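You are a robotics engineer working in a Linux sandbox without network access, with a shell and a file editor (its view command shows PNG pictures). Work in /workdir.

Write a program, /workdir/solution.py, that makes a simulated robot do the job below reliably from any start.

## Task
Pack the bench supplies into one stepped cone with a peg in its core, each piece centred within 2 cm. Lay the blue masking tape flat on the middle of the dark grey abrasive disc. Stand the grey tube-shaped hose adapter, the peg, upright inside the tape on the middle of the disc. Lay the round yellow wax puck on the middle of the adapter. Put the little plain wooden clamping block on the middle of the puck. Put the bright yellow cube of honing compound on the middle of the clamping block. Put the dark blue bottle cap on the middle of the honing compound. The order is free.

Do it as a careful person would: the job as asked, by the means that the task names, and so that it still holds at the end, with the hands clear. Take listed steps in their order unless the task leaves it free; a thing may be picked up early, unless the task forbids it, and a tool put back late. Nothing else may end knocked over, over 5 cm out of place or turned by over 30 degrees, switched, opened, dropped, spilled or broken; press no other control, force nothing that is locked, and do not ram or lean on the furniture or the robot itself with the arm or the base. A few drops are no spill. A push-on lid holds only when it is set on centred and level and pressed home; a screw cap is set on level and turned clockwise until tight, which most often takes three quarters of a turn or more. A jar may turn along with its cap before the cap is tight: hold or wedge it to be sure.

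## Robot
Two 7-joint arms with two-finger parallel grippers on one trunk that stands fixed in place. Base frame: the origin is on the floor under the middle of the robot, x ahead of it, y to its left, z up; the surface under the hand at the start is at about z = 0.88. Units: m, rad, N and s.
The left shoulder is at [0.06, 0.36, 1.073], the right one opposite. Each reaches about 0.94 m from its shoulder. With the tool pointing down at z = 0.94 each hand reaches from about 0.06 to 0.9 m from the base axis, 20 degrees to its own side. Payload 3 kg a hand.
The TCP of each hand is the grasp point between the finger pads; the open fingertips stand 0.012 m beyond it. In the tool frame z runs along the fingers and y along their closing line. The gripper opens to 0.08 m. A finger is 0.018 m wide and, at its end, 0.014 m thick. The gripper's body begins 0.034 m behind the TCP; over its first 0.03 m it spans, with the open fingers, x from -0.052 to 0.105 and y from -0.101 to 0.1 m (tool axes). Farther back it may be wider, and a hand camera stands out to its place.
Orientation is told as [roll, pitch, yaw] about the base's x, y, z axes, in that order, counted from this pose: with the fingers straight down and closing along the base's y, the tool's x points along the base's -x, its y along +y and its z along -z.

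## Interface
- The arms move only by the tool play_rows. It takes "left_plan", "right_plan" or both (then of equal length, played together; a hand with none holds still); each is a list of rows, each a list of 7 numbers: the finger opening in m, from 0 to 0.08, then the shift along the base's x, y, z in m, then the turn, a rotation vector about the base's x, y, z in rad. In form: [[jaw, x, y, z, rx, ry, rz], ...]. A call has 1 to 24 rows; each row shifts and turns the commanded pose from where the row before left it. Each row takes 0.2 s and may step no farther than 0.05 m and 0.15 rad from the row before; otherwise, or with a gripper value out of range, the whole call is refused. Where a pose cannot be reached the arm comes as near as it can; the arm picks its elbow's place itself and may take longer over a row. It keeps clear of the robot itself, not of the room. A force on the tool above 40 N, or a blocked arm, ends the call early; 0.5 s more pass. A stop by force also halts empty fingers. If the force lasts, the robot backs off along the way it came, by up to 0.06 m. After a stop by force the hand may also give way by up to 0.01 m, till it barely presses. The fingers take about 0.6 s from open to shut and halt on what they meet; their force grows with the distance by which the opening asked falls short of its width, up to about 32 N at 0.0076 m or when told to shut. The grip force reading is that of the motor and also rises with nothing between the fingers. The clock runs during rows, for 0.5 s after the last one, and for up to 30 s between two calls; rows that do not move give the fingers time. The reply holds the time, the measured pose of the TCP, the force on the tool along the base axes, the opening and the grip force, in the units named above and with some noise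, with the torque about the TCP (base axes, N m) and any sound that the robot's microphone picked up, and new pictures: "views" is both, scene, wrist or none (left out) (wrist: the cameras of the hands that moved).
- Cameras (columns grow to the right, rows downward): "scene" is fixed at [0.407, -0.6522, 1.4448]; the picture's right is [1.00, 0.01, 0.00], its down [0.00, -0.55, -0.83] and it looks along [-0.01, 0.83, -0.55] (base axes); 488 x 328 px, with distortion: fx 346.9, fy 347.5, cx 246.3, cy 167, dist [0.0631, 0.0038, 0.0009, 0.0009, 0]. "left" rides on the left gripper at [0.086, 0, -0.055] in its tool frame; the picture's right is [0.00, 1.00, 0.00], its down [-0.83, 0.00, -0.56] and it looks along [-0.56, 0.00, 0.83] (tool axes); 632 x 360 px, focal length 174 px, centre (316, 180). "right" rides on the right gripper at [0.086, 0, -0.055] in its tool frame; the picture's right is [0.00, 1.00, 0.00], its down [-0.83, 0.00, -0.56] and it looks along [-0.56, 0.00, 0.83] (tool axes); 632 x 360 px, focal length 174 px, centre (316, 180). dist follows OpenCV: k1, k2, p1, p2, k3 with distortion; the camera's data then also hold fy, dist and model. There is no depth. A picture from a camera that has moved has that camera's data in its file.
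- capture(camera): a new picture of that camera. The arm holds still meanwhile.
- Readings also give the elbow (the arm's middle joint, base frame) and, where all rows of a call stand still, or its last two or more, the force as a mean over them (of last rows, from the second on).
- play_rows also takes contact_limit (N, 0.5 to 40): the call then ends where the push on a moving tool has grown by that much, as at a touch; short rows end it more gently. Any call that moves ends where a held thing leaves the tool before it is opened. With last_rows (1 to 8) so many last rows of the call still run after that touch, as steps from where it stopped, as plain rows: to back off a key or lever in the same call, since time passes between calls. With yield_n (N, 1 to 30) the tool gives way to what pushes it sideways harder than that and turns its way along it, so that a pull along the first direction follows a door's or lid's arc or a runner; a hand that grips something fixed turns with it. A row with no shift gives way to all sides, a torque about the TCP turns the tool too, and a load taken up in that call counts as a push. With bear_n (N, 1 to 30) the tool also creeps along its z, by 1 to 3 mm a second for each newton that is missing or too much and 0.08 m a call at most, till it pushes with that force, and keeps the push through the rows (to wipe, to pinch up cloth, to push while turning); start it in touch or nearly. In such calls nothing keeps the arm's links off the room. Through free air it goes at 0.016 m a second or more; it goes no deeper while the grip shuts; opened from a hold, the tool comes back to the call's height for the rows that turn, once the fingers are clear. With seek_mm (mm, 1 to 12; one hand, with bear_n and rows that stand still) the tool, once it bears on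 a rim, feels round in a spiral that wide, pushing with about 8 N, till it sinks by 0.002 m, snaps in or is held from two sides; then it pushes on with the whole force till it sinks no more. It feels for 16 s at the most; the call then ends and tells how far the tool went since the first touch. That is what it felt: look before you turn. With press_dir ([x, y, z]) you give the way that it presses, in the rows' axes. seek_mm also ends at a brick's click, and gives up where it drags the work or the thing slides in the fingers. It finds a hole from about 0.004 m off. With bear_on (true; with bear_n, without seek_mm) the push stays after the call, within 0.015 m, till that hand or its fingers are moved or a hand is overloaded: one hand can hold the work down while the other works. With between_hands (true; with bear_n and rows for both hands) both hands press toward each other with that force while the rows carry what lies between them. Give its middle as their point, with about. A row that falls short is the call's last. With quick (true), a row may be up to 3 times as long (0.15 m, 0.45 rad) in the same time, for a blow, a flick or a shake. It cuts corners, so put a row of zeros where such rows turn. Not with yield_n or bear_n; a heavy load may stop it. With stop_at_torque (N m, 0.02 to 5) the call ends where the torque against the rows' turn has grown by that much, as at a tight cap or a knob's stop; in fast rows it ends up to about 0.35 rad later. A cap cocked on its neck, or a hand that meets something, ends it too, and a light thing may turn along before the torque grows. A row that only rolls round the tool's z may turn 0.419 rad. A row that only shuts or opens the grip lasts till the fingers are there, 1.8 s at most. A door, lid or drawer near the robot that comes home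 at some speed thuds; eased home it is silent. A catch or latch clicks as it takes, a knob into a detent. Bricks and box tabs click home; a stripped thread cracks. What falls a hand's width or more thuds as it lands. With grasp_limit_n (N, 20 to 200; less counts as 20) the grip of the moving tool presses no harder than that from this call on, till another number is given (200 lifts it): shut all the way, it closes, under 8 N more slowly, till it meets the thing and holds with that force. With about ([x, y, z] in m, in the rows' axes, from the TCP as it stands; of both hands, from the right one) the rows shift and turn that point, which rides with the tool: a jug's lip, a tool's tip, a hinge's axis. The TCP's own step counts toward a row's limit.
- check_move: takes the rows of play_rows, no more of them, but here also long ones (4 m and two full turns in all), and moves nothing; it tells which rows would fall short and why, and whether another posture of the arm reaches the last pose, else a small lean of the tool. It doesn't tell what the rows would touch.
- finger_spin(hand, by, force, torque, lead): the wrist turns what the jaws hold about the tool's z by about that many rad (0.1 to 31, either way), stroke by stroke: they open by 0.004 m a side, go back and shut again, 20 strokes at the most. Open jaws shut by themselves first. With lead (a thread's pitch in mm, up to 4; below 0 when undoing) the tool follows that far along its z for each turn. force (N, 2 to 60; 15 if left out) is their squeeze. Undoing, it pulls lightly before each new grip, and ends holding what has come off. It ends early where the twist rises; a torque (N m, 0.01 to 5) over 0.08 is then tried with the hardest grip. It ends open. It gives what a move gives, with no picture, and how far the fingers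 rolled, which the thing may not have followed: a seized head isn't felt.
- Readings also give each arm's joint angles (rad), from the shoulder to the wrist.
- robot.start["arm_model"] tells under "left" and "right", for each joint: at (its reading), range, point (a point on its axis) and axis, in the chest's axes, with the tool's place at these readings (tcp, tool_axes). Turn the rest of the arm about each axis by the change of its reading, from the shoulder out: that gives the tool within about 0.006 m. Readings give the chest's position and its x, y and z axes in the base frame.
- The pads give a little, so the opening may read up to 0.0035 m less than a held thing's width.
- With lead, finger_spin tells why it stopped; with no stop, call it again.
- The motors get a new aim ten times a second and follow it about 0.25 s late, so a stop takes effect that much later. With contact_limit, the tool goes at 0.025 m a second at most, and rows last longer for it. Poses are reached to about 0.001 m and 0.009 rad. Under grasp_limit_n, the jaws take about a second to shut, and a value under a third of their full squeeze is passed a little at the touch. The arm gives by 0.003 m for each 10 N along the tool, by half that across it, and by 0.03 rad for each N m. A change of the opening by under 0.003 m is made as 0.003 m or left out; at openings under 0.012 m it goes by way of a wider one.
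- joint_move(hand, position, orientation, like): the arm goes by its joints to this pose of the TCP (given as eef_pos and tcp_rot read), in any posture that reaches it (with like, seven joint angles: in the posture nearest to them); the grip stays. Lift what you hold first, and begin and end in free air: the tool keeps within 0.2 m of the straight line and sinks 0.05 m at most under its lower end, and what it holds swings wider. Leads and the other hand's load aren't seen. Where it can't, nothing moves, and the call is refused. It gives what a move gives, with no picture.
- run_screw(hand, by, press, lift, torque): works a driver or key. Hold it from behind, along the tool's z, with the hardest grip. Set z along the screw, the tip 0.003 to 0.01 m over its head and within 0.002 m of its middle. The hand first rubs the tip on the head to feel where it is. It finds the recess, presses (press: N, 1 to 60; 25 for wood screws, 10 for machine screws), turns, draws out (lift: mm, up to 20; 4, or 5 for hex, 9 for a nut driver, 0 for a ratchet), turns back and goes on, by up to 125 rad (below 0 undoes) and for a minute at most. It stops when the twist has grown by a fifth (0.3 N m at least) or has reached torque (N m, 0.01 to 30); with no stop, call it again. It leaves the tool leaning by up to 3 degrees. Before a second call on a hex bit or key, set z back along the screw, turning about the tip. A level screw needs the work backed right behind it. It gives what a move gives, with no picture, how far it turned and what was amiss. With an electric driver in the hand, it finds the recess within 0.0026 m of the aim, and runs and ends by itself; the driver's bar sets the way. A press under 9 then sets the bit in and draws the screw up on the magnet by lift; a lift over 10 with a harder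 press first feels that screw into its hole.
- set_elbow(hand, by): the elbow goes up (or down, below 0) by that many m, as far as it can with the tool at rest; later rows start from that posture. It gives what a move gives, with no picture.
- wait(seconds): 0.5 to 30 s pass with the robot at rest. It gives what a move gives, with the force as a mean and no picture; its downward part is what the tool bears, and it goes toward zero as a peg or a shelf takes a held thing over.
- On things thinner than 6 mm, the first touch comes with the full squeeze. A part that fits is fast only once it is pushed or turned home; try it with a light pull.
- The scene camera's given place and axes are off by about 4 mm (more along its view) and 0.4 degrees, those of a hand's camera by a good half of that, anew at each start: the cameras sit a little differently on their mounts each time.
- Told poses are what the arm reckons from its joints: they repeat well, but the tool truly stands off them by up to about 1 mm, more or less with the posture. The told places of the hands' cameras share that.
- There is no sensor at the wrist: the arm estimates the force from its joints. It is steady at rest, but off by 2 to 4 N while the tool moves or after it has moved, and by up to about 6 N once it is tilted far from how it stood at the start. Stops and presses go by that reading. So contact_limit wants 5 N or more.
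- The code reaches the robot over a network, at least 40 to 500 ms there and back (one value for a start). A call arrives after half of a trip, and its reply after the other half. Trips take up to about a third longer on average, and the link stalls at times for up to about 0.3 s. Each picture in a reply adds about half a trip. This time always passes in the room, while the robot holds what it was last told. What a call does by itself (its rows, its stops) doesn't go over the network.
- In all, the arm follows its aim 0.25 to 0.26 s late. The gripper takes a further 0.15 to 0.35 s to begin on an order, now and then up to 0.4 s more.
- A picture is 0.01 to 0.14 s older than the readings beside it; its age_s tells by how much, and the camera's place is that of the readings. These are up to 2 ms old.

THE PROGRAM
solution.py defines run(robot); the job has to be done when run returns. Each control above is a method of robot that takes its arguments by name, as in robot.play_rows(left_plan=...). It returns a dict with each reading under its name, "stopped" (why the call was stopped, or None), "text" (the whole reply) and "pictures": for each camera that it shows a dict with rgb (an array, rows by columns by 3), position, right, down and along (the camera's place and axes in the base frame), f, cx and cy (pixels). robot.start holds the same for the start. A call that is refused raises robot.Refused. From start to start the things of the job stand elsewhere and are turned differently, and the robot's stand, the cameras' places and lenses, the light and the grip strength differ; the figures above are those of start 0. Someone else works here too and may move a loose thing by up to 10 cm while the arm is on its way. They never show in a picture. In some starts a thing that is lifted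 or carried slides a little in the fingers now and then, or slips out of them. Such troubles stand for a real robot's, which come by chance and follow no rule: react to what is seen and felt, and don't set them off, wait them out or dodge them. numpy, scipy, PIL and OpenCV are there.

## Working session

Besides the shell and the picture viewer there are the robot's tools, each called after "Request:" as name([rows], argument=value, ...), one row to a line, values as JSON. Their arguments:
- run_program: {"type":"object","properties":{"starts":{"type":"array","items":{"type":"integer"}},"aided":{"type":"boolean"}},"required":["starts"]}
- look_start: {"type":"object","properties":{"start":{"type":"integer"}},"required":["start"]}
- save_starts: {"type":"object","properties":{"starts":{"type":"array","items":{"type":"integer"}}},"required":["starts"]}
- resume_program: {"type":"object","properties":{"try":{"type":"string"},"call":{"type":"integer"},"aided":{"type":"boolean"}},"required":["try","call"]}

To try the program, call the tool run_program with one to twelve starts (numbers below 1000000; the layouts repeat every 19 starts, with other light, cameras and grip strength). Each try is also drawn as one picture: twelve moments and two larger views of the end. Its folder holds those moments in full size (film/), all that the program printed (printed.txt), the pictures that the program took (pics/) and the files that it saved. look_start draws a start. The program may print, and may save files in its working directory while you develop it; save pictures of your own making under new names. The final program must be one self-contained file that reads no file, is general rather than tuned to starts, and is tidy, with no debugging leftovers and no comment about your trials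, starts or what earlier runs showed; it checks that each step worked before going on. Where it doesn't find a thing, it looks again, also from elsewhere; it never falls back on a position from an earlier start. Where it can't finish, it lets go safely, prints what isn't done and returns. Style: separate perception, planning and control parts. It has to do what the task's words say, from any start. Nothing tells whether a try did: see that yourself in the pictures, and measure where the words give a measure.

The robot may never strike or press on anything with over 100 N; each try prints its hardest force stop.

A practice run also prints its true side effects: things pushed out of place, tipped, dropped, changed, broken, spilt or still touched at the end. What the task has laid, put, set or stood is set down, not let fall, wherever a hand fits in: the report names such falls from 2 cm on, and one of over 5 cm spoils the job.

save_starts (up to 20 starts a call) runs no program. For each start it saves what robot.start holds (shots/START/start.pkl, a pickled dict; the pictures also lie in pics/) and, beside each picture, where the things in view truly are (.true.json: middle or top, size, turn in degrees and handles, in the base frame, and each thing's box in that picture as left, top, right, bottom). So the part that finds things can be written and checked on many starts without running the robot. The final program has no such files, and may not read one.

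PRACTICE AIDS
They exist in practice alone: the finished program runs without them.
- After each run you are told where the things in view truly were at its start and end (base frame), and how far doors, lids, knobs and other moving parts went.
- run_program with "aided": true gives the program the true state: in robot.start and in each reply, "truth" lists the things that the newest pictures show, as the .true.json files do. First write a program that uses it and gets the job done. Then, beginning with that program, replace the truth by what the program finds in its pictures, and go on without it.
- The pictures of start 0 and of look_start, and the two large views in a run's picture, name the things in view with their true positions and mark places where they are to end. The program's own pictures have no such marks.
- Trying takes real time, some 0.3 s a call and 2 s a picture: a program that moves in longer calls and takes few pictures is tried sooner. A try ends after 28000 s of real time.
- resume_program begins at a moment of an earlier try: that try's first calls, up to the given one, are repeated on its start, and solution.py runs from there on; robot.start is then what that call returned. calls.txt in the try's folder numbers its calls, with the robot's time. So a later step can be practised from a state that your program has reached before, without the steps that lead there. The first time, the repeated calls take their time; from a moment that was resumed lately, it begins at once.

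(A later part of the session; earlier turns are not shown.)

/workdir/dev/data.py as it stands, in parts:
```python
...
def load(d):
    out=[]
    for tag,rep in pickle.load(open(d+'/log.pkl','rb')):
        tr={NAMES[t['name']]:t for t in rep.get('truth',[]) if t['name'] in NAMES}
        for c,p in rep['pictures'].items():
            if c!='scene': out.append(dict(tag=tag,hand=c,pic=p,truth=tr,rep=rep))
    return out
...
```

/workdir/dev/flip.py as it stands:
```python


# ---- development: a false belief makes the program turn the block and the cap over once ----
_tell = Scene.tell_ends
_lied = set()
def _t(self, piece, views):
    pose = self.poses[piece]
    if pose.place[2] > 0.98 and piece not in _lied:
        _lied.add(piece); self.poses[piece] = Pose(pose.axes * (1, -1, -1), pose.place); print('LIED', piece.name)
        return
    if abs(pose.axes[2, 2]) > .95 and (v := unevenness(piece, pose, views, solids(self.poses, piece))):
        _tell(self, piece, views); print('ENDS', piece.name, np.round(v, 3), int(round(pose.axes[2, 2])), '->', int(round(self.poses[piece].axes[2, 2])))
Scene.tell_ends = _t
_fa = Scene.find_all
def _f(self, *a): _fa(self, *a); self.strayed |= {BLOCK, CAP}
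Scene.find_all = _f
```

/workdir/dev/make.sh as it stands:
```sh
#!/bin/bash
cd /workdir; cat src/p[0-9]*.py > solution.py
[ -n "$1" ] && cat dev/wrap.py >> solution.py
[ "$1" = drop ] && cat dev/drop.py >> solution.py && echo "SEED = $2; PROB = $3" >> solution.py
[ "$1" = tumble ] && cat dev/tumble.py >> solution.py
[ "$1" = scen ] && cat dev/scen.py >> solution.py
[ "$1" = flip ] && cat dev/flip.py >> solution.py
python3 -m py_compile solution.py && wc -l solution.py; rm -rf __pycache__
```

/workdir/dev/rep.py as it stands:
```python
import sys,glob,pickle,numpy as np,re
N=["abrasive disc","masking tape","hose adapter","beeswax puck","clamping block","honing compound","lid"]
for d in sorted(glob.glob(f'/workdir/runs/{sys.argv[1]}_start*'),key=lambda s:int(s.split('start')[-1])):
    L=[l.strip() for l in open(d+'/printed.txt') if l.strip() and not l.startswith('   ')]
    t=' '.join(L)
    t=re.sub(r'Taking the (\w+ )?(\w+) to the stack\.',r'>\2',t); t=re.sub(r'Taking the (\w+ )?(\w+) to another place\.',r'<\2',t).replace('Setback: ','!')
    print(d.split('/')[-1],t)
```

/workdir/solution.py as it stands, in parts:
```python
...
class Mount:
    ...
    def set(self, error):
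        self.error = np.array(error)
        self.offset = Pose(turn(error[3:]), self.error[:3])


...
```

Request:
run_program(starts=[61,59,36,43,15,16], aided=true)

```text
start 61: the program ran to its end; ended at 777 s after 385 calls; force stops 0; side effects: none; picture: runs/023_start61/film.png
truly, at the start (base frame, m): masking tape middle [0.451, 0.225, 0.892], turned -97.0 degrees; abrasive disc middle [0.382, 0.04, 0.884], turned -43.0 degrees; hose adapter middle [0.378, 0.473, 0.925], turned -7.0 degrees; beeswax puck middle [0.321, -0.19, 0.891], turned -162.0 degrees; clamping block middle [0.455, -0.169, 0.893], turned -26.0 degrees; honing compound middle [0.297, -0.32, 0.893], turned -96.0 degrees; lid middle [0.442, -0.23, 0.888], turned -90.0 degrees; worn carbide insert middle [0.579, 0.27, 0.954], turned -108.0 degrees; helical cutterhead middle [0.579, 0.28, 0.923], turned -90.0 degrees; walnut panel middle [0.571, -0.19, 0.889], turned -90.0 degrees; sanding block middle [0.546, -0.35, 0.895], turned -5.0 degrees; cutterhead cradle middle [0.579, 0.27, 0.903], turned -90.0 degrees; brass brush middle [0.661, 0.269, 0.889], turned -87.0 degrees; wax tin lid middle [0.466, -0.45, 0.916], turned -90.0 degrees; carbide insert middle [0.562, 0.07, 0.885], turned -90.0 degrees; carbide insert middle [0.586, 0.07, 0.885], turned -72.0 degrees
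truly, at the end (base frame, m): masking tape middle [0.382, 0.038, 0.901], turned -97.0 degrees; abrasive disc middle [0.382, 0.04, 0.884], turned -43.0 degrees; hose adapter middle [0.383, 0.037, 0.934], turned -67.0 degrees; beeswax puck middle [0.382, 0.04, 0.99], turned -162.0 degrees; clamping block middle [0.38, 0.04, 1.014], turned -25.0 degrees; honing compound middle [0.381, 0.041, 1.04], turned -126.0 degrees; lid middle [0.381, 0.041, 1.061], turned 52.0 degrees; beech blank middle [0.336, -0.43, 0.9], turned -85.0 degrees; wax tin lid middle [0.466, -0.45, 0.916], turned -90.0 degrees; wax tin middle [0.466, -0.45, 0.899], turned -90.0 degrees; wooden mallet middle [0.456, -0.61, 0.91], turned 2.0 degrees; waterstone middle [0.574, 0.56, 0.898], turned -90.0 degrees; sanding block middle [0.546, -0.35, 0.895], turned -5.0 degrees; bench chisel middle [0.659, 0.554, 0.891], turned 180.0 degrees; worn carbide insert middle [0.579, 0.27, 0.954], turned -108.0 degrees; insert screw middle [0.579, 0.27, 0.951], turned -90.0 degrees

start 59: the program ran to its end; ended at 1026 s after 483 calls; force stops 0; side effects: none; picture: runs/023_start59/film.png
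truly, at the start (base frame, m): masking tape middle [0.4, 0.272, 0.892], turned -41.0 degrees; abrasive disc middle [0.425, 0.073, 0.884], turned 72.0 degrees; hose adapter middle [0.387, 0.409, 0.925], turned -103.0 degrees; beeswax puck middle [0.405, -0.259, 0.891], turned 72.0 degrees; clamping block middle [0.735, -0.104, 0.893], turned -121.0 degrees; honing compound middle [0.379, -0.155, 0.893], turned -66.0 degrees; lid middle [0.586, -0.28, 0.888], turned -90.0 degrees; worn carbide insert middle [0.629, 0.22, 0.954], turned -108.0 degrees; helical cutterhead middle [0.629, 0.23, 0.923], turned -90.0 degrees; cutterhead cradle middle [0.629, 0.22, 0.903], turned -90.0 degrees; carbide insert middle [0.612, -0.02, 0.885], turned -81.0 degrees; waterstone middle [0.624, 0.51, 0.898], turned -90.0 degrees; carbide insert middle [0.636, -0.02, 0.885], turned -63.0 degrees; insert tray middle [0.624, 0.0, 0.888], turned -90.0 degrees; carbide insert middle [0.612, 0.02, 0.885], turned -90.0 degrees; brass brush middle [0.711, 0.219, 0.889], turned -87.0 degrees
truly, at the end (base frame, m): masking tape middle [0.425, 0.072, 0.901], turned -45.0 degrees; abrasive disc middle [0.425, 0.073, 0.884], turned 72.0 degrees; hose adapter middle [0.426, 0.072, 0.934], turned -133.0 degrees; beeswax puck middle [0.424, 0.073, 0.99], turned 72.0 degrees; clamping block middle [0.424, 0.072, 1.014], turned -91.0 degrees; honing compound middle [0.424, 0.071, 1.04], turned -35.0 degrees; lid middle [0.426, 0.072, 1.061], turned 145.0 degrees; beech blank middle [0.48, -0.48, 0.9], turned -85.0 degrees; wax tin lid middle [0.61, -0.5, 0.916], turned -90.0 degrees; wax tin middle [0.61, -0.5, 0.899], turned -90.0 degrees; waterstone middle [0.624, 0.51, 0.898], turned -90.0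 degrees; wooden mallet middle [0.6, -0.66, 0.91], turned 2.0 degrees; pine board middle [0.515, 0.89, 0.894], turned -90.0 degrees; bench chisel middle [0.709, 0.504, 0.891], turned 180.0 degrees

start 36: the program ran to its end; ended at 728 s after 422 calls; force stops 0; side effects: none; picture: runs/023_start36/film.png
truly, at the start (base frame, m): masking tape middle [0.5, 0.159, 0.892], turned -90.0 degrees; abrasive disc middle [0.529, -0.004, 0.884], turned -16.0 degrees; hose adapter middle [0.506, 0.497, 0.925], turned 24.0 degrees; beeswax puck middle [0.446, -0.209, 0.891], turned -150.0 degrees; clamping block middle [0.814, -0.106, 0.893], turned 101.0 degrees; honing compound middle [0.421, -0.341, 0.893], turned -172.0 degrees; lid middle [0.58, -0.291, 0.888], turned -90.0 degrees; worn carbide insert middle [0.679, 0.27, 0.954], turned -108.0 degrees; walnut panel middle [0.709, -0.251, 0.889], turned -90.0 degrees; helical cutterhead middle [0.679, 0.28, 0.923], turned -90.0 degrees; sanding block middle [0.684, -0.411, 0.895], turned -5.0 degrees; cutterhead cradle middle [0.679, 0.27, 0.903], turned -90.0 degrees; wax tin lid middle [0.604, -0.511, 0.916], turned -90.0 degrees; carbide insert middle [0.662, 0.07, 0.885], turned -90.0 degrees; beech blank middle [0.474, -0.491, 0.9], turned -85.0 degrees; carbide insert middle [0.686, 0.07, 0.885], turned -72.0 degrees
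truly, at the end (base frame, m): masking tape middle [0.528, -0.004, 0.901], turned -91.0 degrees; abrasive disc middle [0.529, -0.004, 0.884], turned -16.0 degrees; hose adapter middle [0.529, -0.004, 0.934], turned -8.0 degrees; beeswax puck middle [0.531, -0.007, 0.99], turned -150.0 degrees; clamping block middle [0.531, -0.005, 1.014], turned 133.0 degrees; honing compound middle [0.533, -0.008, 1.04], turned -51.0 degrees; lid middle [0.532, -0.007, 1.061], turned -180.0 degrees; beech blank middle [0.474, -0.491, 0.9], turned -85.0 degrees; wax tin lid middle [0.604, -0.511, 0.916], turned -90.0 degrees; wax tin middle [0.604, -0.511, 0.899], turned -90.0 degrees; wooden mallet middle [0.594, -0.671, 0.91], turned 2.0 degrees; sanding block middle [0.684, -0.411, 0.895], turned -5.0 degrees

start 43: the program ran to its end; ended at 743 s after 416 calls; force stops 0; side effects: none; picture: runs/023_start43/film.png
truly, at the start (base frame, m): masking tape middle [0.435, 0.098, 0.892], turned 99.0 degrees; abrasive disc middle [0.514, -0.095, 0.884], turned -85.0 degrees; hose adapter middle [0.484, 0.323, 0.925], turned -164.0 degrees; beeswax puck middle [0.707, -0.164, 0.891], turned -159.0 degrees; clamping block middle [0.415, -0.31, 0.893], turned 71.0 degrees; honing compound middle [0.556, -0.282, 0.893], turned -106.0 degrees; lid middle [0.58, -0.336, 0.888], turned -90.0 degrees; worn carbide insert middle [0.679, 0.22, 0.954], turned -108.0 degrees; helical cutterhead middle [0.679, 0.23, 0.923], turned -90.0 degrees; cutterhead cradle middle [0.679, 0.22, 0.903], turned -90.0 degrees; carbide insert middle [0.662, 0.02, 0.885], turned -90.0 degrees; carbide insert middle [0.686, 0.02, 0.885], turned -72.0 degrees; insert tray middle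 [0.674, 0.0, 0.888], turned -90.0 degrees; carbide insert middle [0.662, -0.02, 0.885], turned -81.0 degrees; brass brush middle [0.761, 0.219, 0.889], turned -87.0 degrees; star wrench middle [0.79, 0.01, 0.889], turned -90.0 degrees
truly, at the end (base frame, m): masking tape middle [0.513, -0.096, 0.901], turned 99.0 degrees; abrasive disc middle [0.514, -0.095, 0.884], turned -85.0 degrees; hose adapter middle [0.514, -0.096, 0.934], turned 166.0 degrees; beeswax puck middle [0.512, -0.095, 0.99], turned -69.0 degrees; clamping block middle [0.516, -0.093, 1.014], turned 42.0 degrees; honing compound middle [0.514, -0.093, 1.04], turned -75.0 degrees; lid middle [0.516, -0.095, 1.061], turned 26.0 degrees; beech blank middle [0.474, -0.536, 0.9], turned -85.0 degrees; wax tin lid middle [0.604, -0.556, 0.916], turned -90.0 degrees; wax tin middle [0.604, -0.556, 0.899], turned -90.0 degrees; waterstone middle [0.674, 0.51, 0.898], turned -90.0 degrees; wooden mallet middle [0.594, -0.716, 0.91], turned 2.0 degrees; sanding block middle [0.684, -0.456, 0.895], turned -5.0 degrees

start 15: the program ran to its end; ended at 744 s after 378 calls; force stops 0; side effects: none; picture: runs/023_start15/film.png
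truly, at the start (base frame, m): masking tape middle [0.541, 0.23, 0.892], turned 167.0 degrees; abrasive disc middle [0.435, 0.047, 0.884], turned 103.0 degrees; hose adapter middle [0.576, 0.516, 0.925], turned 10.0 degrees; beeswax puck middle [0.452, -0.137, 0.891], turned 139.0 degrees; clamping block middle [0.597, -0.072, 0.893], turned -109.0 degrees; honing compound middle [0.497, -0.248, 0.893], turned 152.0 degrees; lid middle [0.58, -0.234, 0.888], turned -90.0 degrees; worn carbide insert middle [0.679, 0.22, 0.954], turned -108.0 degrees; walnut panel middle [0.709, -0.194, 0.889], turned -90.0 degrees; carbide insert middle [0.662, -0.02, 0.885], turned -81.0 degrees; helical cutterhead middle [0.679, 0.23, 0.923], turned -90.0 degrees; carbide insert middle [0.686, -0.02, 0.885], turned -63.0 degrees; insert tray middle [0.674, 0.0, 0.888], turned -90.0 degrees; carbide insert middle [0.662, 0.02, 0.885], turned -90.0 degrees; sanding block middle [0.684, -0.354, 0.895], turned -5.0 degrees; carbide insert middle [0.686, 0.02, 0.885], turned -72.0 degrees
truly, at the end (base frame, m): masking tape middle [0.434, 0.048, 0.901], turned 169.0 degrees; abrasive disc middle [0.435, 0.047, 0.884], turned 103.0 degrees; hose adapter middle [0.435, 0.047, 0.934], turned -20.0 degrees; beeswax puck middle [0.435, 0.048, 0.99], turned 139.0 degrees; clamping block middle [0.435, 0.048, 1.014], turned -108.0 degrees; honing compound middle [0.436, 0.048, 1.04], turned 153.0 degrees; lid middle [0.436, 0.046, 1.061], turned -30.0 degrees; beech blank middle [0.474, -0.434, 0.9], turned -85.0 degrees; wax tin lid middle [0.604, -0.454, 0.916], turned -90.0 degrees; wax tin middle [0.604, -0.454, 0.899], turned -90.0 degrees; wooden mallet middle [0.594, -0.614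, 0.91], turned 2.0 degrees; waterstone middle [0.674, 0.51, 0.898], turned -90.0 degrees

start 16: the program ran to its end; ended at 880 s after 442 calls; force stops 0; side effects: none; picture: runs/023_start16/film.png
truly, at the start (base frame, m): masking tape middle [0.512, 0.126, 0.892], turned 112.0 degrees; abrasive disc middle [0.465, -0.087, 0.884], turned 171.0 degrees; hose adapter middle [0.462, 0.418, 0.925], turned -87.0 degrees; beeswax puck middle [0.581, -0.236, 0.891], turned -12.0 degrees; clamping block middle [0.623, -0.396, 0.893], turned -132.0 degrees; honing compound middle [0.473, -0.312, 0.893], turned -50.0 degrees; lid middle [0.63, -0.33, 0.888], turned -90.0 degrees; worn carbide insert middle [0.679, 0.17, 0.954], turned -108.0 degrees; helical cutterhead middle [0.679, 0.18, 0.923], turned -90.0 degrees; cutterhead cradle middle [0.679, 0.17, 0.903], turned -90.0 degrees; brass brush middle [0.761, 0.169, 0.889], turned -87.0 degrees; carbide insert middle [0.662, -0.03, 0.885], turned -90.0 degrees; beech blank middle [0.524, -0.53, 0.9], turned -85.0 degrees; carbide insert middle [0.686, -0.03, 0.885], turned -72.0 degrees; insert tray middle [0.674, -0.05, 0.888], turned -90.0 degrees; carbide insert middle [0.662, -0.07, 0.885], turned -81.0 degrees
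truly, at the end (base frame, m): masking tape middle [0.465, -0.087, 0.901], turned 114.0 degrees; abrasive disc middle [0.465, -0.087, 0.884], turned 171.0 degrees; hose adapter middle [0.465, -0.088, 0.934], turned -117.0 degrees; beeswax puck middle [0.464, -0.088, 0.99], turned -13.0 degrees; clamping block middle [0.464, -0.087, 1.014], turned 170.0 degrees; honing compound middle [0.465, -0.088, 1.04], turned -49.0 degrees; lid middle [0.466, -0.089, 1.061], turned 3.0 degrees; beech blank middle [0.524, -0.53, 0.9], turned -85.0 degrees; wax tin lid middle [0.654, -0.55, 0.916], turned -90.0 degrees; wax tin middle [0.654, -0.55, 0.899], turned -90.0 degrees; pine board middle [0.564, 0.84, 0.894], turned -90.0 degrees; waterstone middle [0.674, 0.46, 0.898], turned -90.0 degrees
```

```bash
cd /workdir; python3 dev/rep.py 023 | cut -c1-1200; for d in runs/023_start*; do echo $d; grep "truth" $d/printed.txt | awk '{k=$2" "$3; if ($2=="lid") k="lid"; last[k]=$0} END{for(k in last) if (k=="lid"||k=="clamping block"||k=="honing compound") print last[k]}'; done
```

```text
023_start15 >tape >adapter >puck >block LIED clamping block <block >block ENDS clamping block [0.043 0.042 0.045 0.039] 1 -> -1 <block >block ENDS clamping block [0.015 0.015 0.015 0.015] 1 -> 1 >compound >cap LIED bottle cap <cap >cap ENDS bottle cap [0.152 0.203 0.19  0.162] 1 -> -1 <cap >cap ENDS bottle cap [0.011 0.014 0.015 0.013] 1 -> 1 ENDS bottle cap [0.017 0.012 0.016 0.011] 1 -> 1 The stack is complete.
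023_start16 >tape !the masking tape is not where it was. >tape >adapter >puck >block LIED clamping block <block >block Looking from where the hand is: the left hand did not reach its place. Looking from where the hand is: the left hand did not reach its place. ENDS clamping block [0.051] 1 -> -1 !the hand was held up with the clamping block. <block >block !the stack is not as it was left. >block ENDS clamping block [0.017 0.016 0.017 0.016] 1 -> 1 >compound >cap LIED bottle cap <cap >cap ENDS bottle cap [0.159 0.144 0.157 0.132] 1 -> -1 <cap >cap ENDS bottle cap [0.01  0.01  0.013 0.01 ] 1 -> 1 ENDS bottle cap [0.011 0.008 0.013 0.012] 1 -> 1 The stack is complete.
023_start36 >tape >adapter !the hose adapter is not where it was. >adapter >puck >block LIED clamping block <block >block ENDS clamping block [0.034 0.039 0.035 0.041] 1 -> -1 <block >block ENDS clamping block [0.015 0.014 0.016 0.02 ] 1 -> 1 >compound >cap LIED bottle cap <cap >cap ENDS bottle cap [0.196 0.16  0.232 0.129] 1 -> -1 <cap >cap ENDS bottle cap [0.015 0.019 0.016 0.018] 1 -> 1 ENDS bottle cap [0.017 0.018 0.018 0.016] 1 -> 1 The stack is complete.
023_start43 >tape >adapter >puck >block LIED clamping block <block >block ENDS clamping block [0.038 0.037 0.04  0.038] 1 -> -1 <block The clamping block has slid in the fingers. >block ENDS clamping block [0.013 0.014 0.017 0.019] 1 -> 1 >compound >cap LIED bottle cap <cap !the left hand did not reach its place. <cap >cap ENDS bottle cap [0.211 0.158 0.161 0.096] 1 -> -1 <cap ENDS bottle cap [0.24  0.17  0.141 0.102] -1 -> -1 !the bottle cap is not where it was. <cap ENDS bottle cap [0.223 0.17  0.153 0.13 ] -1 -> -1 !the bottle cap is not where it was. <cap >cap ENDS bottle cap [0.008 0.008 0.01  0.008] 1 -> 1 ENDS bottle cap [0.006 0.008 0.011 0.009]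 1 -> 1 The stack is complete.
023_start59 >tape !the masking tape is not where it was. >tape >adapter >puck >block LIED clamping block <block >block ENDS clamping block [0.039 0.038 0.043 0.039] 1 -> -1 <block >block ENDS clamping block [0.015 0.015 0.016 0.017] 1 -> 1 >compound The honing compound has slid in the fingers. >cap LIED bottle cap <cap >cap ENDS bottle cap [0.15  0.184 0.171 0.133] 1 -> -1 <cap !the bottle cap slipped out of the fingers. >cap ENDS bottle cap [0.158 0.165 0.163 0.107] 1 -> -1 <cap ENDS bottle cap [0.252 0.118 0.199 0.113] -1 -> -1 !the bottle cap is not where it was. <cap !the bottle cap slipped out of the fingers. >cap ENDS bottle cap [0.009 0.011 0.018 0.01 ] 1 -> 1 ENDS bottle cap [0.011 0.012 0.017 0.011] 1 -> 1 The stack is complete.
023_start61 >tape >adapter >puck >block LIED clamping block <block >block ENDS clamping block [0.038 0.04  0.039 0.044] 1 -> -1 <block >block ENDS clamping block [0.016 0.014 0.017 0.021] 1 -> 1 >compound >cap LIED bottle cap <cap >cap ENDS bottle cap [0.2   0.154 0.192 0.093] 1 -> -1 <cap >cap ENDS bottle cap [0.005 0.006 0.008 0.006] 1 -> 1 ENDS bottle cap [0.007 0.006 0.01  0.008] 1 -> 1 The stack is complete.
runs/023_start15
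      truth lid [0.436, 0.046, 1.061] -30.0 0 [1.053, 1.069]
      truth honing compound [0.435, 0.048, 1.04] 153.0 0 [1.027, 1.053]
      truth clamping block [0.435, 0.048, 1.014] -108.0 0 [1.001, 1.027]
runs/023_start16
      truth lid [0.466, -0.088, 1.061] 3.0 2 [1.053, 1.07]
      truth honing compound [0.465, -0.088, 1.04] -49.0 0 [1.027, 1.053]
      truth clamping block [0.464, -0.087, 1.014] 170.0 0 [1.001, 1.027]
runs/023_start36
      truth lid [0.532, -0.007, 1.061] -180.0 0 [1.053, 1.069]
      truth honing compound [0.533, -0.008, 1.04] -51.0 0 [1.027, 1.053]
      truth clamping block [0.531, -0.005, 1.014] 133.0 0 [1.001, 1.027]
runs/023_start43
      truth lid [0.516, -0.096, 1.061] 26.0 1 [1.053, 1.069]
      truth honing compound [0.514, -0.093, 1.04] -75.0 0 [1.027, 1.053]
      truth clamping block [0.516, -0.093, 1.014] 42.0 0 [1.001, 1.027]
runs/023_start59
      truth lid [0.426, 0.072, 1.061] 145.0 1 [1.053, 1.069]
      truth honing compound [0.423, 0.071, 1.04] -35.0 0 [1.027, 1.053]
      truth clamping block [0.424, 0.072, 1.015] -91.0 1 [1.001, 1.028]
runs/023_start61
      truth lid [0.381, 0.041, 1.061] 52.0 2 [1.053, 1.07]
      truth honing compound [0.38, 0.041, 1.04] -126.0 0 [1.027, 1.053]
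      truth clamping block [0.38, 0.04, 1.014] -25.0 0 [1.001, 1.027]
```

```bash
cd /workdir; grep -v '^$' runs/023_start16/printed.txt | grep -v "truth\|confirm" | grep -n -B12 -A6 "Looking from where" | cut -c1-260 | head -70
```

```text
120-   #171 t371.5 _command<follow<reach_round l n5 [0.4721, -0.0457, 1.0562] [0.003, -0.943, -1.763] F [-2.6, 1.9, 0.6] o 0.0576  
121-   #173 t375.2 _command<follow<reach_round l n12 [0.4645, -0.085, 1.0275] [-0.003, -0.944, -1.829] F [0.0, 0.6, 1.2] o 0.0576  
122-   #174 t376.6 _command<set_jaw<take l n1 [0.4648, -0.0854, 1.0275] [-0.002, -0.944, -1.829] F [0.1, -0.2, 1.3] o 0.0396  
123-   #176 t380.0 _command<follow<carry l n14 [0.4663, -0.0888, 1.0522] [-0.019, 0.085, -1.78] F [-0.3, -0.5, 1.7] o 0.0396  ['left hand out of reach, approached as far as the arm can']
124-   #178 t383.8 _command<follow<carry l n11 [0.5686, 0.067, 1.0669] [0.002, 0.623, -1.756] F [-0.9, -1.6, -0.6] o 0.0396  
125-   #180 t390.3 _command<follow<lower l n24 [0.5689, 0.0675, 0.9512] [0.002, 0.623, -1.764] F [-0.2, 0.7, 0.0] o 0.0396  
126-   #181 t393.1 _command<follow<lower l n10 [0.569, 0.0675, 0.9018] [0.002, 0.623, -1.763] F [-0.1, 0.7, 1.1] o 0.0396  
127-   #182 t395.4 _command<follow<lower l n16 [0.5689, 0.0675, 0.8972] [0.007, 0.627, -1.761] F [0.1, 0.6, 1.8] o 0.0396 stopped in row 7 (left hand): the force on the tool changed by as much 
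128-   #183 t396.7 _command<set_jaw<withdraw l n1 [0.5689, 0.0675, 0.8972] [0.005, 0.626, -1.761] F [0.1, 0.5, 1.2] o 0.0496  
129-   #184 t398.3 _command<follow<withdraw l n8 [0.5648, 0.0487, 0.9241] [0.007, 0.623, -1.759] F [-0.9, 2.4, -2.8] o 0.0496  ['left hand out of reach, approached as far as the arm can']
130-   #185 t399.5 _command<set_jaw<withdraw l n1 [0.5649, 0.0488, 0.9238] [0.007, 0.627, -1.761] F [-1.7, 1.7, -2.8] o 0.0576  
131-   #186 t400.9 _command<follow<travel l n24 [0.5661, 0.0518, 1.0103] [0.005, 0.626, -1.752] F [-2.4, -0.6, 0.4] o 0.0576  ['left hand out of reach, approached as far as the arm can']
132:Looking from where the hand is: the left hand did not reach its place.
133-   #188 t405.2 _command<follow<travel l n15 [0.4357, -0.0634, 1.1091] [0.0, 0.0, -0.684] F [0.3, 1.4, 1.1] o 0.0576  
134-   #190 t409.1 _command<follow<travel l n13 [0.4878, -0.0556, 1.1102] [-0.002, -0.002, -2.142] F [-4.0, 0.1, -0.1] o 0.0576  
135-   #192 t412.6 _command<follow<travel l n12 [0.5, -0.0935, 1.1107] [0.009, 0.0, 3.007] F [-0.3, -0.9, 2.7] o 0.0576  ['left hand out of reach, approached as far as the arm can']
136:Looking from where the hand is: the left hand did not reach its place.
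137-ENDS clamping block [0.051] 1 -> -1
138-Setback: the hand was held up with the clamping block.
139-   #194 check every row is in reach
140-Taking the clamping block to another place.
141-   #195 t422.4 _command<follow<travel l n8 [0.5357, 0.0759, 1.0641] [-0.002, 0.742, 2.962] F [0.1, 1.0, 0.4] o 0.0576  
142-   #196 t423.8 _command<set_jaw<take l n1 [0.5354, 0.0761, 1.0642] [-0.002, 0.742, 2.962] F [0.3, 0.8, 0.2] o 0.0656  
```

```bash
cd /workdir; grep -v '^$' runs/023_start43/printed.txt | grep -v "truth\|confirm" | grep -n -B10 -A6 "did not reach" | cut -c1-260 | head -40; cat /tmp/j.py
```

```text
183-   #259 t468.4 _command<follow<travel r n12 [0.4764, -0.108, 1.1377] [0.002, -0.002, 0.386] F [1.2, 1.2, -0.7] o 0.0474  
184-   #261 t471.9 _command<follow<travel r n13 [0.5227, -0.1333, 1.1394] [-0.003, 0.0, 1.831] F [0.1, 1.1, -1.2] o 0.0474  
185-   #263 t475.2 _command<follow<travel r n12 [0.5536, -0.0907, 1.1386] [0.005, -0.002, -3.047] F [0.0, -1.5, -0.5] o 0.0474  
186-LIED bottle cap
187-   #265 t485.5 _command<follow<travel r n24 [0.3391, -0.5327, 1.107] [-0.003, 0.0, 0.251] F [0.8, 1.5, -1.9] o 0.0474  
188-   #266 t486.5 _command<follow<travel r n2 [0.3208, -0.5712, 1.1072] [0.0, 0.0, -0.012] F [0.8, 0.6, -0.9] o 0.0474  
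189-   #267 check every row is in reach
190-Taking the bottle cap to another place.
191-   #268 t492.2 _command<follow<travel l n24 [0.5057, 0.0409, 1.1482] [-0.412, -0.672, -2.019] F [2.1, 0.3, 0.4] o 0.0585  
192-   #269 t493.9 _command<follow<travel l n5 [0.5409, -0.0579, 1.1556] [-0.08, -0.911, -2.529] F [1.3, -1.7, 0.2] o 0.0585  ['left hand out of reach, approached as far as the arm can']
193:Setback: the left hand did not reach its place.
194-   #270 check every row is in reach
195-Taking the bottle cap to another place.
196-   #271 t499.0 _command<follow<travel l n5 [0.5404, -0.0659, 1.1584] [-0.004, -0.944, -2.374] F [1.2, -1.0, -0.5] o 0.0585  
197-   #272 t500.2 _command<set_jaw<take l n1 [0.5406, -0.0656, 1.1586] [-0.004, -0.944, -2.374] F [1.3, -0.8, -0.6] o 0.0486  
198-   #274 t502.0 _command<follow<reach_round l n5 [0.5416, -0.0676, 1.0881] [-0.002, -0.946, -2.374] F [-0.4, -0.7, 1.0] o 0.0486  
199-   #276 t504.5 _command<follow<reach_round l n8 [0.5227, -0.0834, 1.0687] [0.0, -0.936, -2.368] F [1.3, -0.4, 1.1] o 0.0486  
import pickle,sys,numpy as np
def recs(p):
    f=open(p,'rb')
    while True:
        try: yield pickle.load(f)
        except EOFError: return
R=list(recs(sys.argv[1]+'/log.pkl'))
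st=R[0][2]
for h in ('left','right'):
    print(h,[j['range'] for j in st['arm_model'][h]['joints']] if 'joints' in st['arm_model'][h] else st['arm_model'][h].keys())
lo,hi=int(sys.argv[2]),int(sys.argv[3])
for n,(name,k,rep,where) in enumerate(R):
    if name=='play_rows' and lo<=n<=hi:
        h='left' if 'left_plan' in k else 'right'
        if where.startswith('set_jaw'): continue
        print(n,h[0],where[7:24].ljust(17),np.round(rep[h+'_eef_pos'],2),np.round(rep[h+'_tcp_rot'],1),np.round(rep[h+'_joint angles'],1),np.round(rep[h+'_elbow'],2),'!' if any('out of reach' in x for x in rep) else '')
```

```bash
cd /workdir; python3 /tmp/j.py runs/023_start16 165 196 | cut -c1-200; python3 - <<'EOF'
import pickle,numpy as np,glob
def recs(p):
    f=open(p,'rb')
    while True:
        try: yield pickle.load(f)
        except EOFError: return
for d in sorted(glob.glob('/workdir/runs/023_start*')):
    R=list(recs(d+'/log.pkl'))
    last={h:R[0][2][h+'_eef_pos'] for h in('left','right')}
    for n,(name,k,rep,where) in enumerate(R):
        if name=='play_rows':
            h='left' if 'left_plan' in k else 'right'
            key=[x for x in rep if 'out of reach' in x]
            if key:
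                tgt=np.array(last[h])+np.array(k[h+'_plan'])[:,1:4].sum(0)
                print(d[-7:],n,where,len(k[h+'_plan']),'miss',np.round(np.array(rep[h+'_eef_pos'])-tgt,4),rep[key[0]], rep['stopped'])
        for h in last:
            if isinstance(rep,dict) and h+'_eef_pos' in rep: last[h]=rep[h+'_eef_pos']
EOF
```

```text
left dict_keys(['at', 'range', 'point', 'axis', 'slides', 'tcp', 'tool_axes'])
right dict_keys(['at', 'range', 'point', 'axis', 'slides', 'tcp', 'tool_axes'])
165 l d<set_jaw<withdra [ 0.46 -0.13  1.09] [ 0.   0.8 -1.7] [ 1.6  1.  -1.1  1.   0.1  2.  -1.1] [0.12 0.07 1.22] 
168 l d<follow<travel   [ 0.47 -0.05  1.13] [ 0.  -0.9 -1.8] [ 2.1 -0.5 -1.3  2.2  0.6  0.6 -1.5] [0.2  0.44 1.36] 
169 l d<set_jaw<take    [ 0.47 -0.05  1.13] [ 0.  -0.9 -1.8] [ 2.1 -0.5 -1.3  2.2  0.6  0.6 -1.5] [0.2  0.44 1.36] 
171 l d<follow<reach_ro [ 0.47 -0.05  1.06] [ 0.  -0.9 -1.8] [ 2.3 -0.6 -1.5  2.3  0.6  0.5 -1.7] [0.23 0.44 1.34] 
173 l d<follow<reach_ro [ 0.46 -0.08  1.03] [-0.  -0.9 -1.8] [ 2.5 -0.6 -1.7  2.2  0.6  0.5 -1.7] [0.26 0.41 1.32] 
174 l d<set_jaw<take    [ 0.46 -0.09  1.03] [-0.  -0.9 -1.8] [ 2.5 -0.6 -1.7  2.2  0.6  0.5 -1.7] [0.26 0.41 1.32] 
176 l d<follow<carry    [ 0.47 -0.09  1.05] [-0.   0.1 -1.8] [ 2.9 -0.9 -1.6  1.7 -0.9  1.5 -0.4] [0.32 0.35 1.28] !
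178 l d<follow<carry    [0.57 0.07 1.07] [ 0.   0.6 -1.8] [ 2.9 -0.7 -1.8  1.6 -1.1  1.9 -0.6] [0.3  0.34 1.3 ] 
180 l d<follow<lower    [0.57 0.07 0.95] [ 0.   0.6 -1.8] [ 2.9 -0.9 -1.8  1.8 -1.2  1.8 -0.5] [0.34 0.36 1.24] 
181 l d<follow<lower    [0.57 0.07 0.9 ] [ 0.   0.6 -1.8] [ 2.9 -1.1 -1.8  1.8 -1.4  1.8 -0.4] [0.36 0.37 1.21] 
182 l d<follow<lower    [0.57 0.07 0.9 ] [ 0.   0.6 -1.8] [ 2.9 -1.1 -1.8  1.8 -1.4  1.8 -0.4] [0.36 0.37 1.2 ] 
183 l d<set_jaw<withdra [0.57 0.07 0.9 ] [ 0.   0.6 -1.8] [ 2.9 -1.1 -1.8  1.8 -1.4  1.8 -0.4] [0.36 0.37 1.2 ] 
184 l d<follow<withdraw [0.56 0.05 0.92] [ 0.   0.6 -1.8] [ 2.9 -1.4 -1.6  1.7 -1.6  2.1 -0.4] [0.38 0.37 1.13] !
185 l d<set_jaw<withdra [0.56 0.05 0.92] [ 0.   0.6 -1.8] [ 2.9 -1.4 -1.6  1.7 -1.6  2.1 -0.4] [0.38 0.37 1.13] 
186 l d<follow<travel   [0.57 0.05 1.01] [ 0.   0.6 -1.8] [ 2.9 -1.1 -1.6  1.6 -1.4  2.1 -0.5] [0.36 0.36 1.21] !
188 l d<follow<travel   [ 0.44 -0.06  1.11] [ 0.   0.  -0.7] [ 2.7 -1.2 -1.3  1.8 -1.1  1.7  0.9] [0.35 0.4  1.22] 
190 l d<follow<travel   [ 0.49 -0.06  1.11] [-0.  -0.  -2.1] [ 2.8 -1.3 -1.2  1.7 -1.2  1.9 -0.7] [0.37 0.38 1.18] 
192 l d<follow<travel   [ 0.5  -0.09  1.11] [0. 0. 3.] [ 2.9 -0.8 -1.6  1.6 -0.8  1.5 -2. ] [0.31 0.35 1.29] !
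195 l d<follow<travel   [0.54 0.08 1.06] [-0.   0.7  3. ] [ 2.  -0.7 -1.3  2.4 -1.6  0.9 -1.7] [0.21 0.51 1.33] 
196 l d<set_jaw<take    [0.54 0.08 1.06] [-0.   0.7  3. ] [ 2.  -0.7 -1.3  2.4 -1.6  0.9 -1.7] [0.21 0.51 1.33] 
start16 176 _command<follow<carry 14 miss [0.0028 0.0031 0.0026] row 10 (row 10: joint 1 at its end (1 is at the shoulder); short by 0.002 m and 0.07 rad) None
start16 184 _command<follow<withdraw 8 miss [ 0.0015  0.0093 -0.0427] row 4 (row 4: joint 1 at its end (1 is at the shoulder); short by 0.006 m and 0.0 rad) None
start16 186 _command<follow<travel 24 miss [ 0.1139  0.1463 -0.0842] row 3 (row 3: joint 1 at its end (1 is at the shoulder); short by 0.028 m and 0.0 rad) None
start16 192 _command<follow<travel 12 miss [-0.0032  0.0106  0.0006] row 11 (row 11: joint 1 at its end (1 is at the shoulder); short by 0.006 m and 0.122 rad) None
start36 166 _command<follow<withdraw 8 miss [-0.0018  0.0006 -0.0104] row 8 (row 8: the arm is stretched; short by 0.011 m and 0.0 rad) None
start36 171 _command<follow<travel 20 miss [ 0.2185 -0.6135 -0.0129] row 1 (row 1: the arm is stretched; short by 0.007 m and 0.0 rad) None
start36 227 _command<follow<travel 20 miss [ 0.2196  0.6027 -0.0085] row 1 (row 1: the arm is stretched; short by 0.006 m and 0.0 rad) None
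start43 269 _command<follow<travel 5 miss [-0.0055  0.0162 -0.0007] row 5 (row 5: joint 1 at its end (1 is at the shoulder); short by 0.017 m and 0.07 rad) None
```

```bash
cd /workdir; dev/make.sh; python3 -m pyflakes solution.py 2>&1 | head; python3 - <<'EOF'
import ast,re,collections
s=open('/workdir/solution.py').read()
t=ast.parse(s)
names=set()
for n in ast.walk(t):
    if isinstance(n,(ast.FunctionDef,ast.ClassDef)): names.add(n.name)
    if isinstance(n,ast.Assign):
        for x in n.targets:
            for y in ast.walk(x):
                if isinstance(y,ast.Name): names.add(y.id)
                if isinstance(y,ast.Attribute): names.add(y.attr)
    if isinstance(n,ast.AnnAssign) and isinstance(n.target,ast.Name): names.add(n.target.id)
    if isinstance(n,ast.arg): names.add(n.arg)
    if isinstance(n,ast.alias): names.add(n.asname or n.name)
for n in sorted(names):
    c=len(re.findall(r'\b'+re.escape(n)+r'\b',s))
    if c<2: print('unused',n)
EOF
awk 'length>100' solution.py; grep -n -i "start[s ]*[0-9]\|trial\|debug\|open(\|TODO" solution.py | head; cp solution.py dev/solution_v2.py
```

```text
1864 solution.py
python3.13: No module named pyflakes
unused __matmul__
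unused __post_init__
unused run
```

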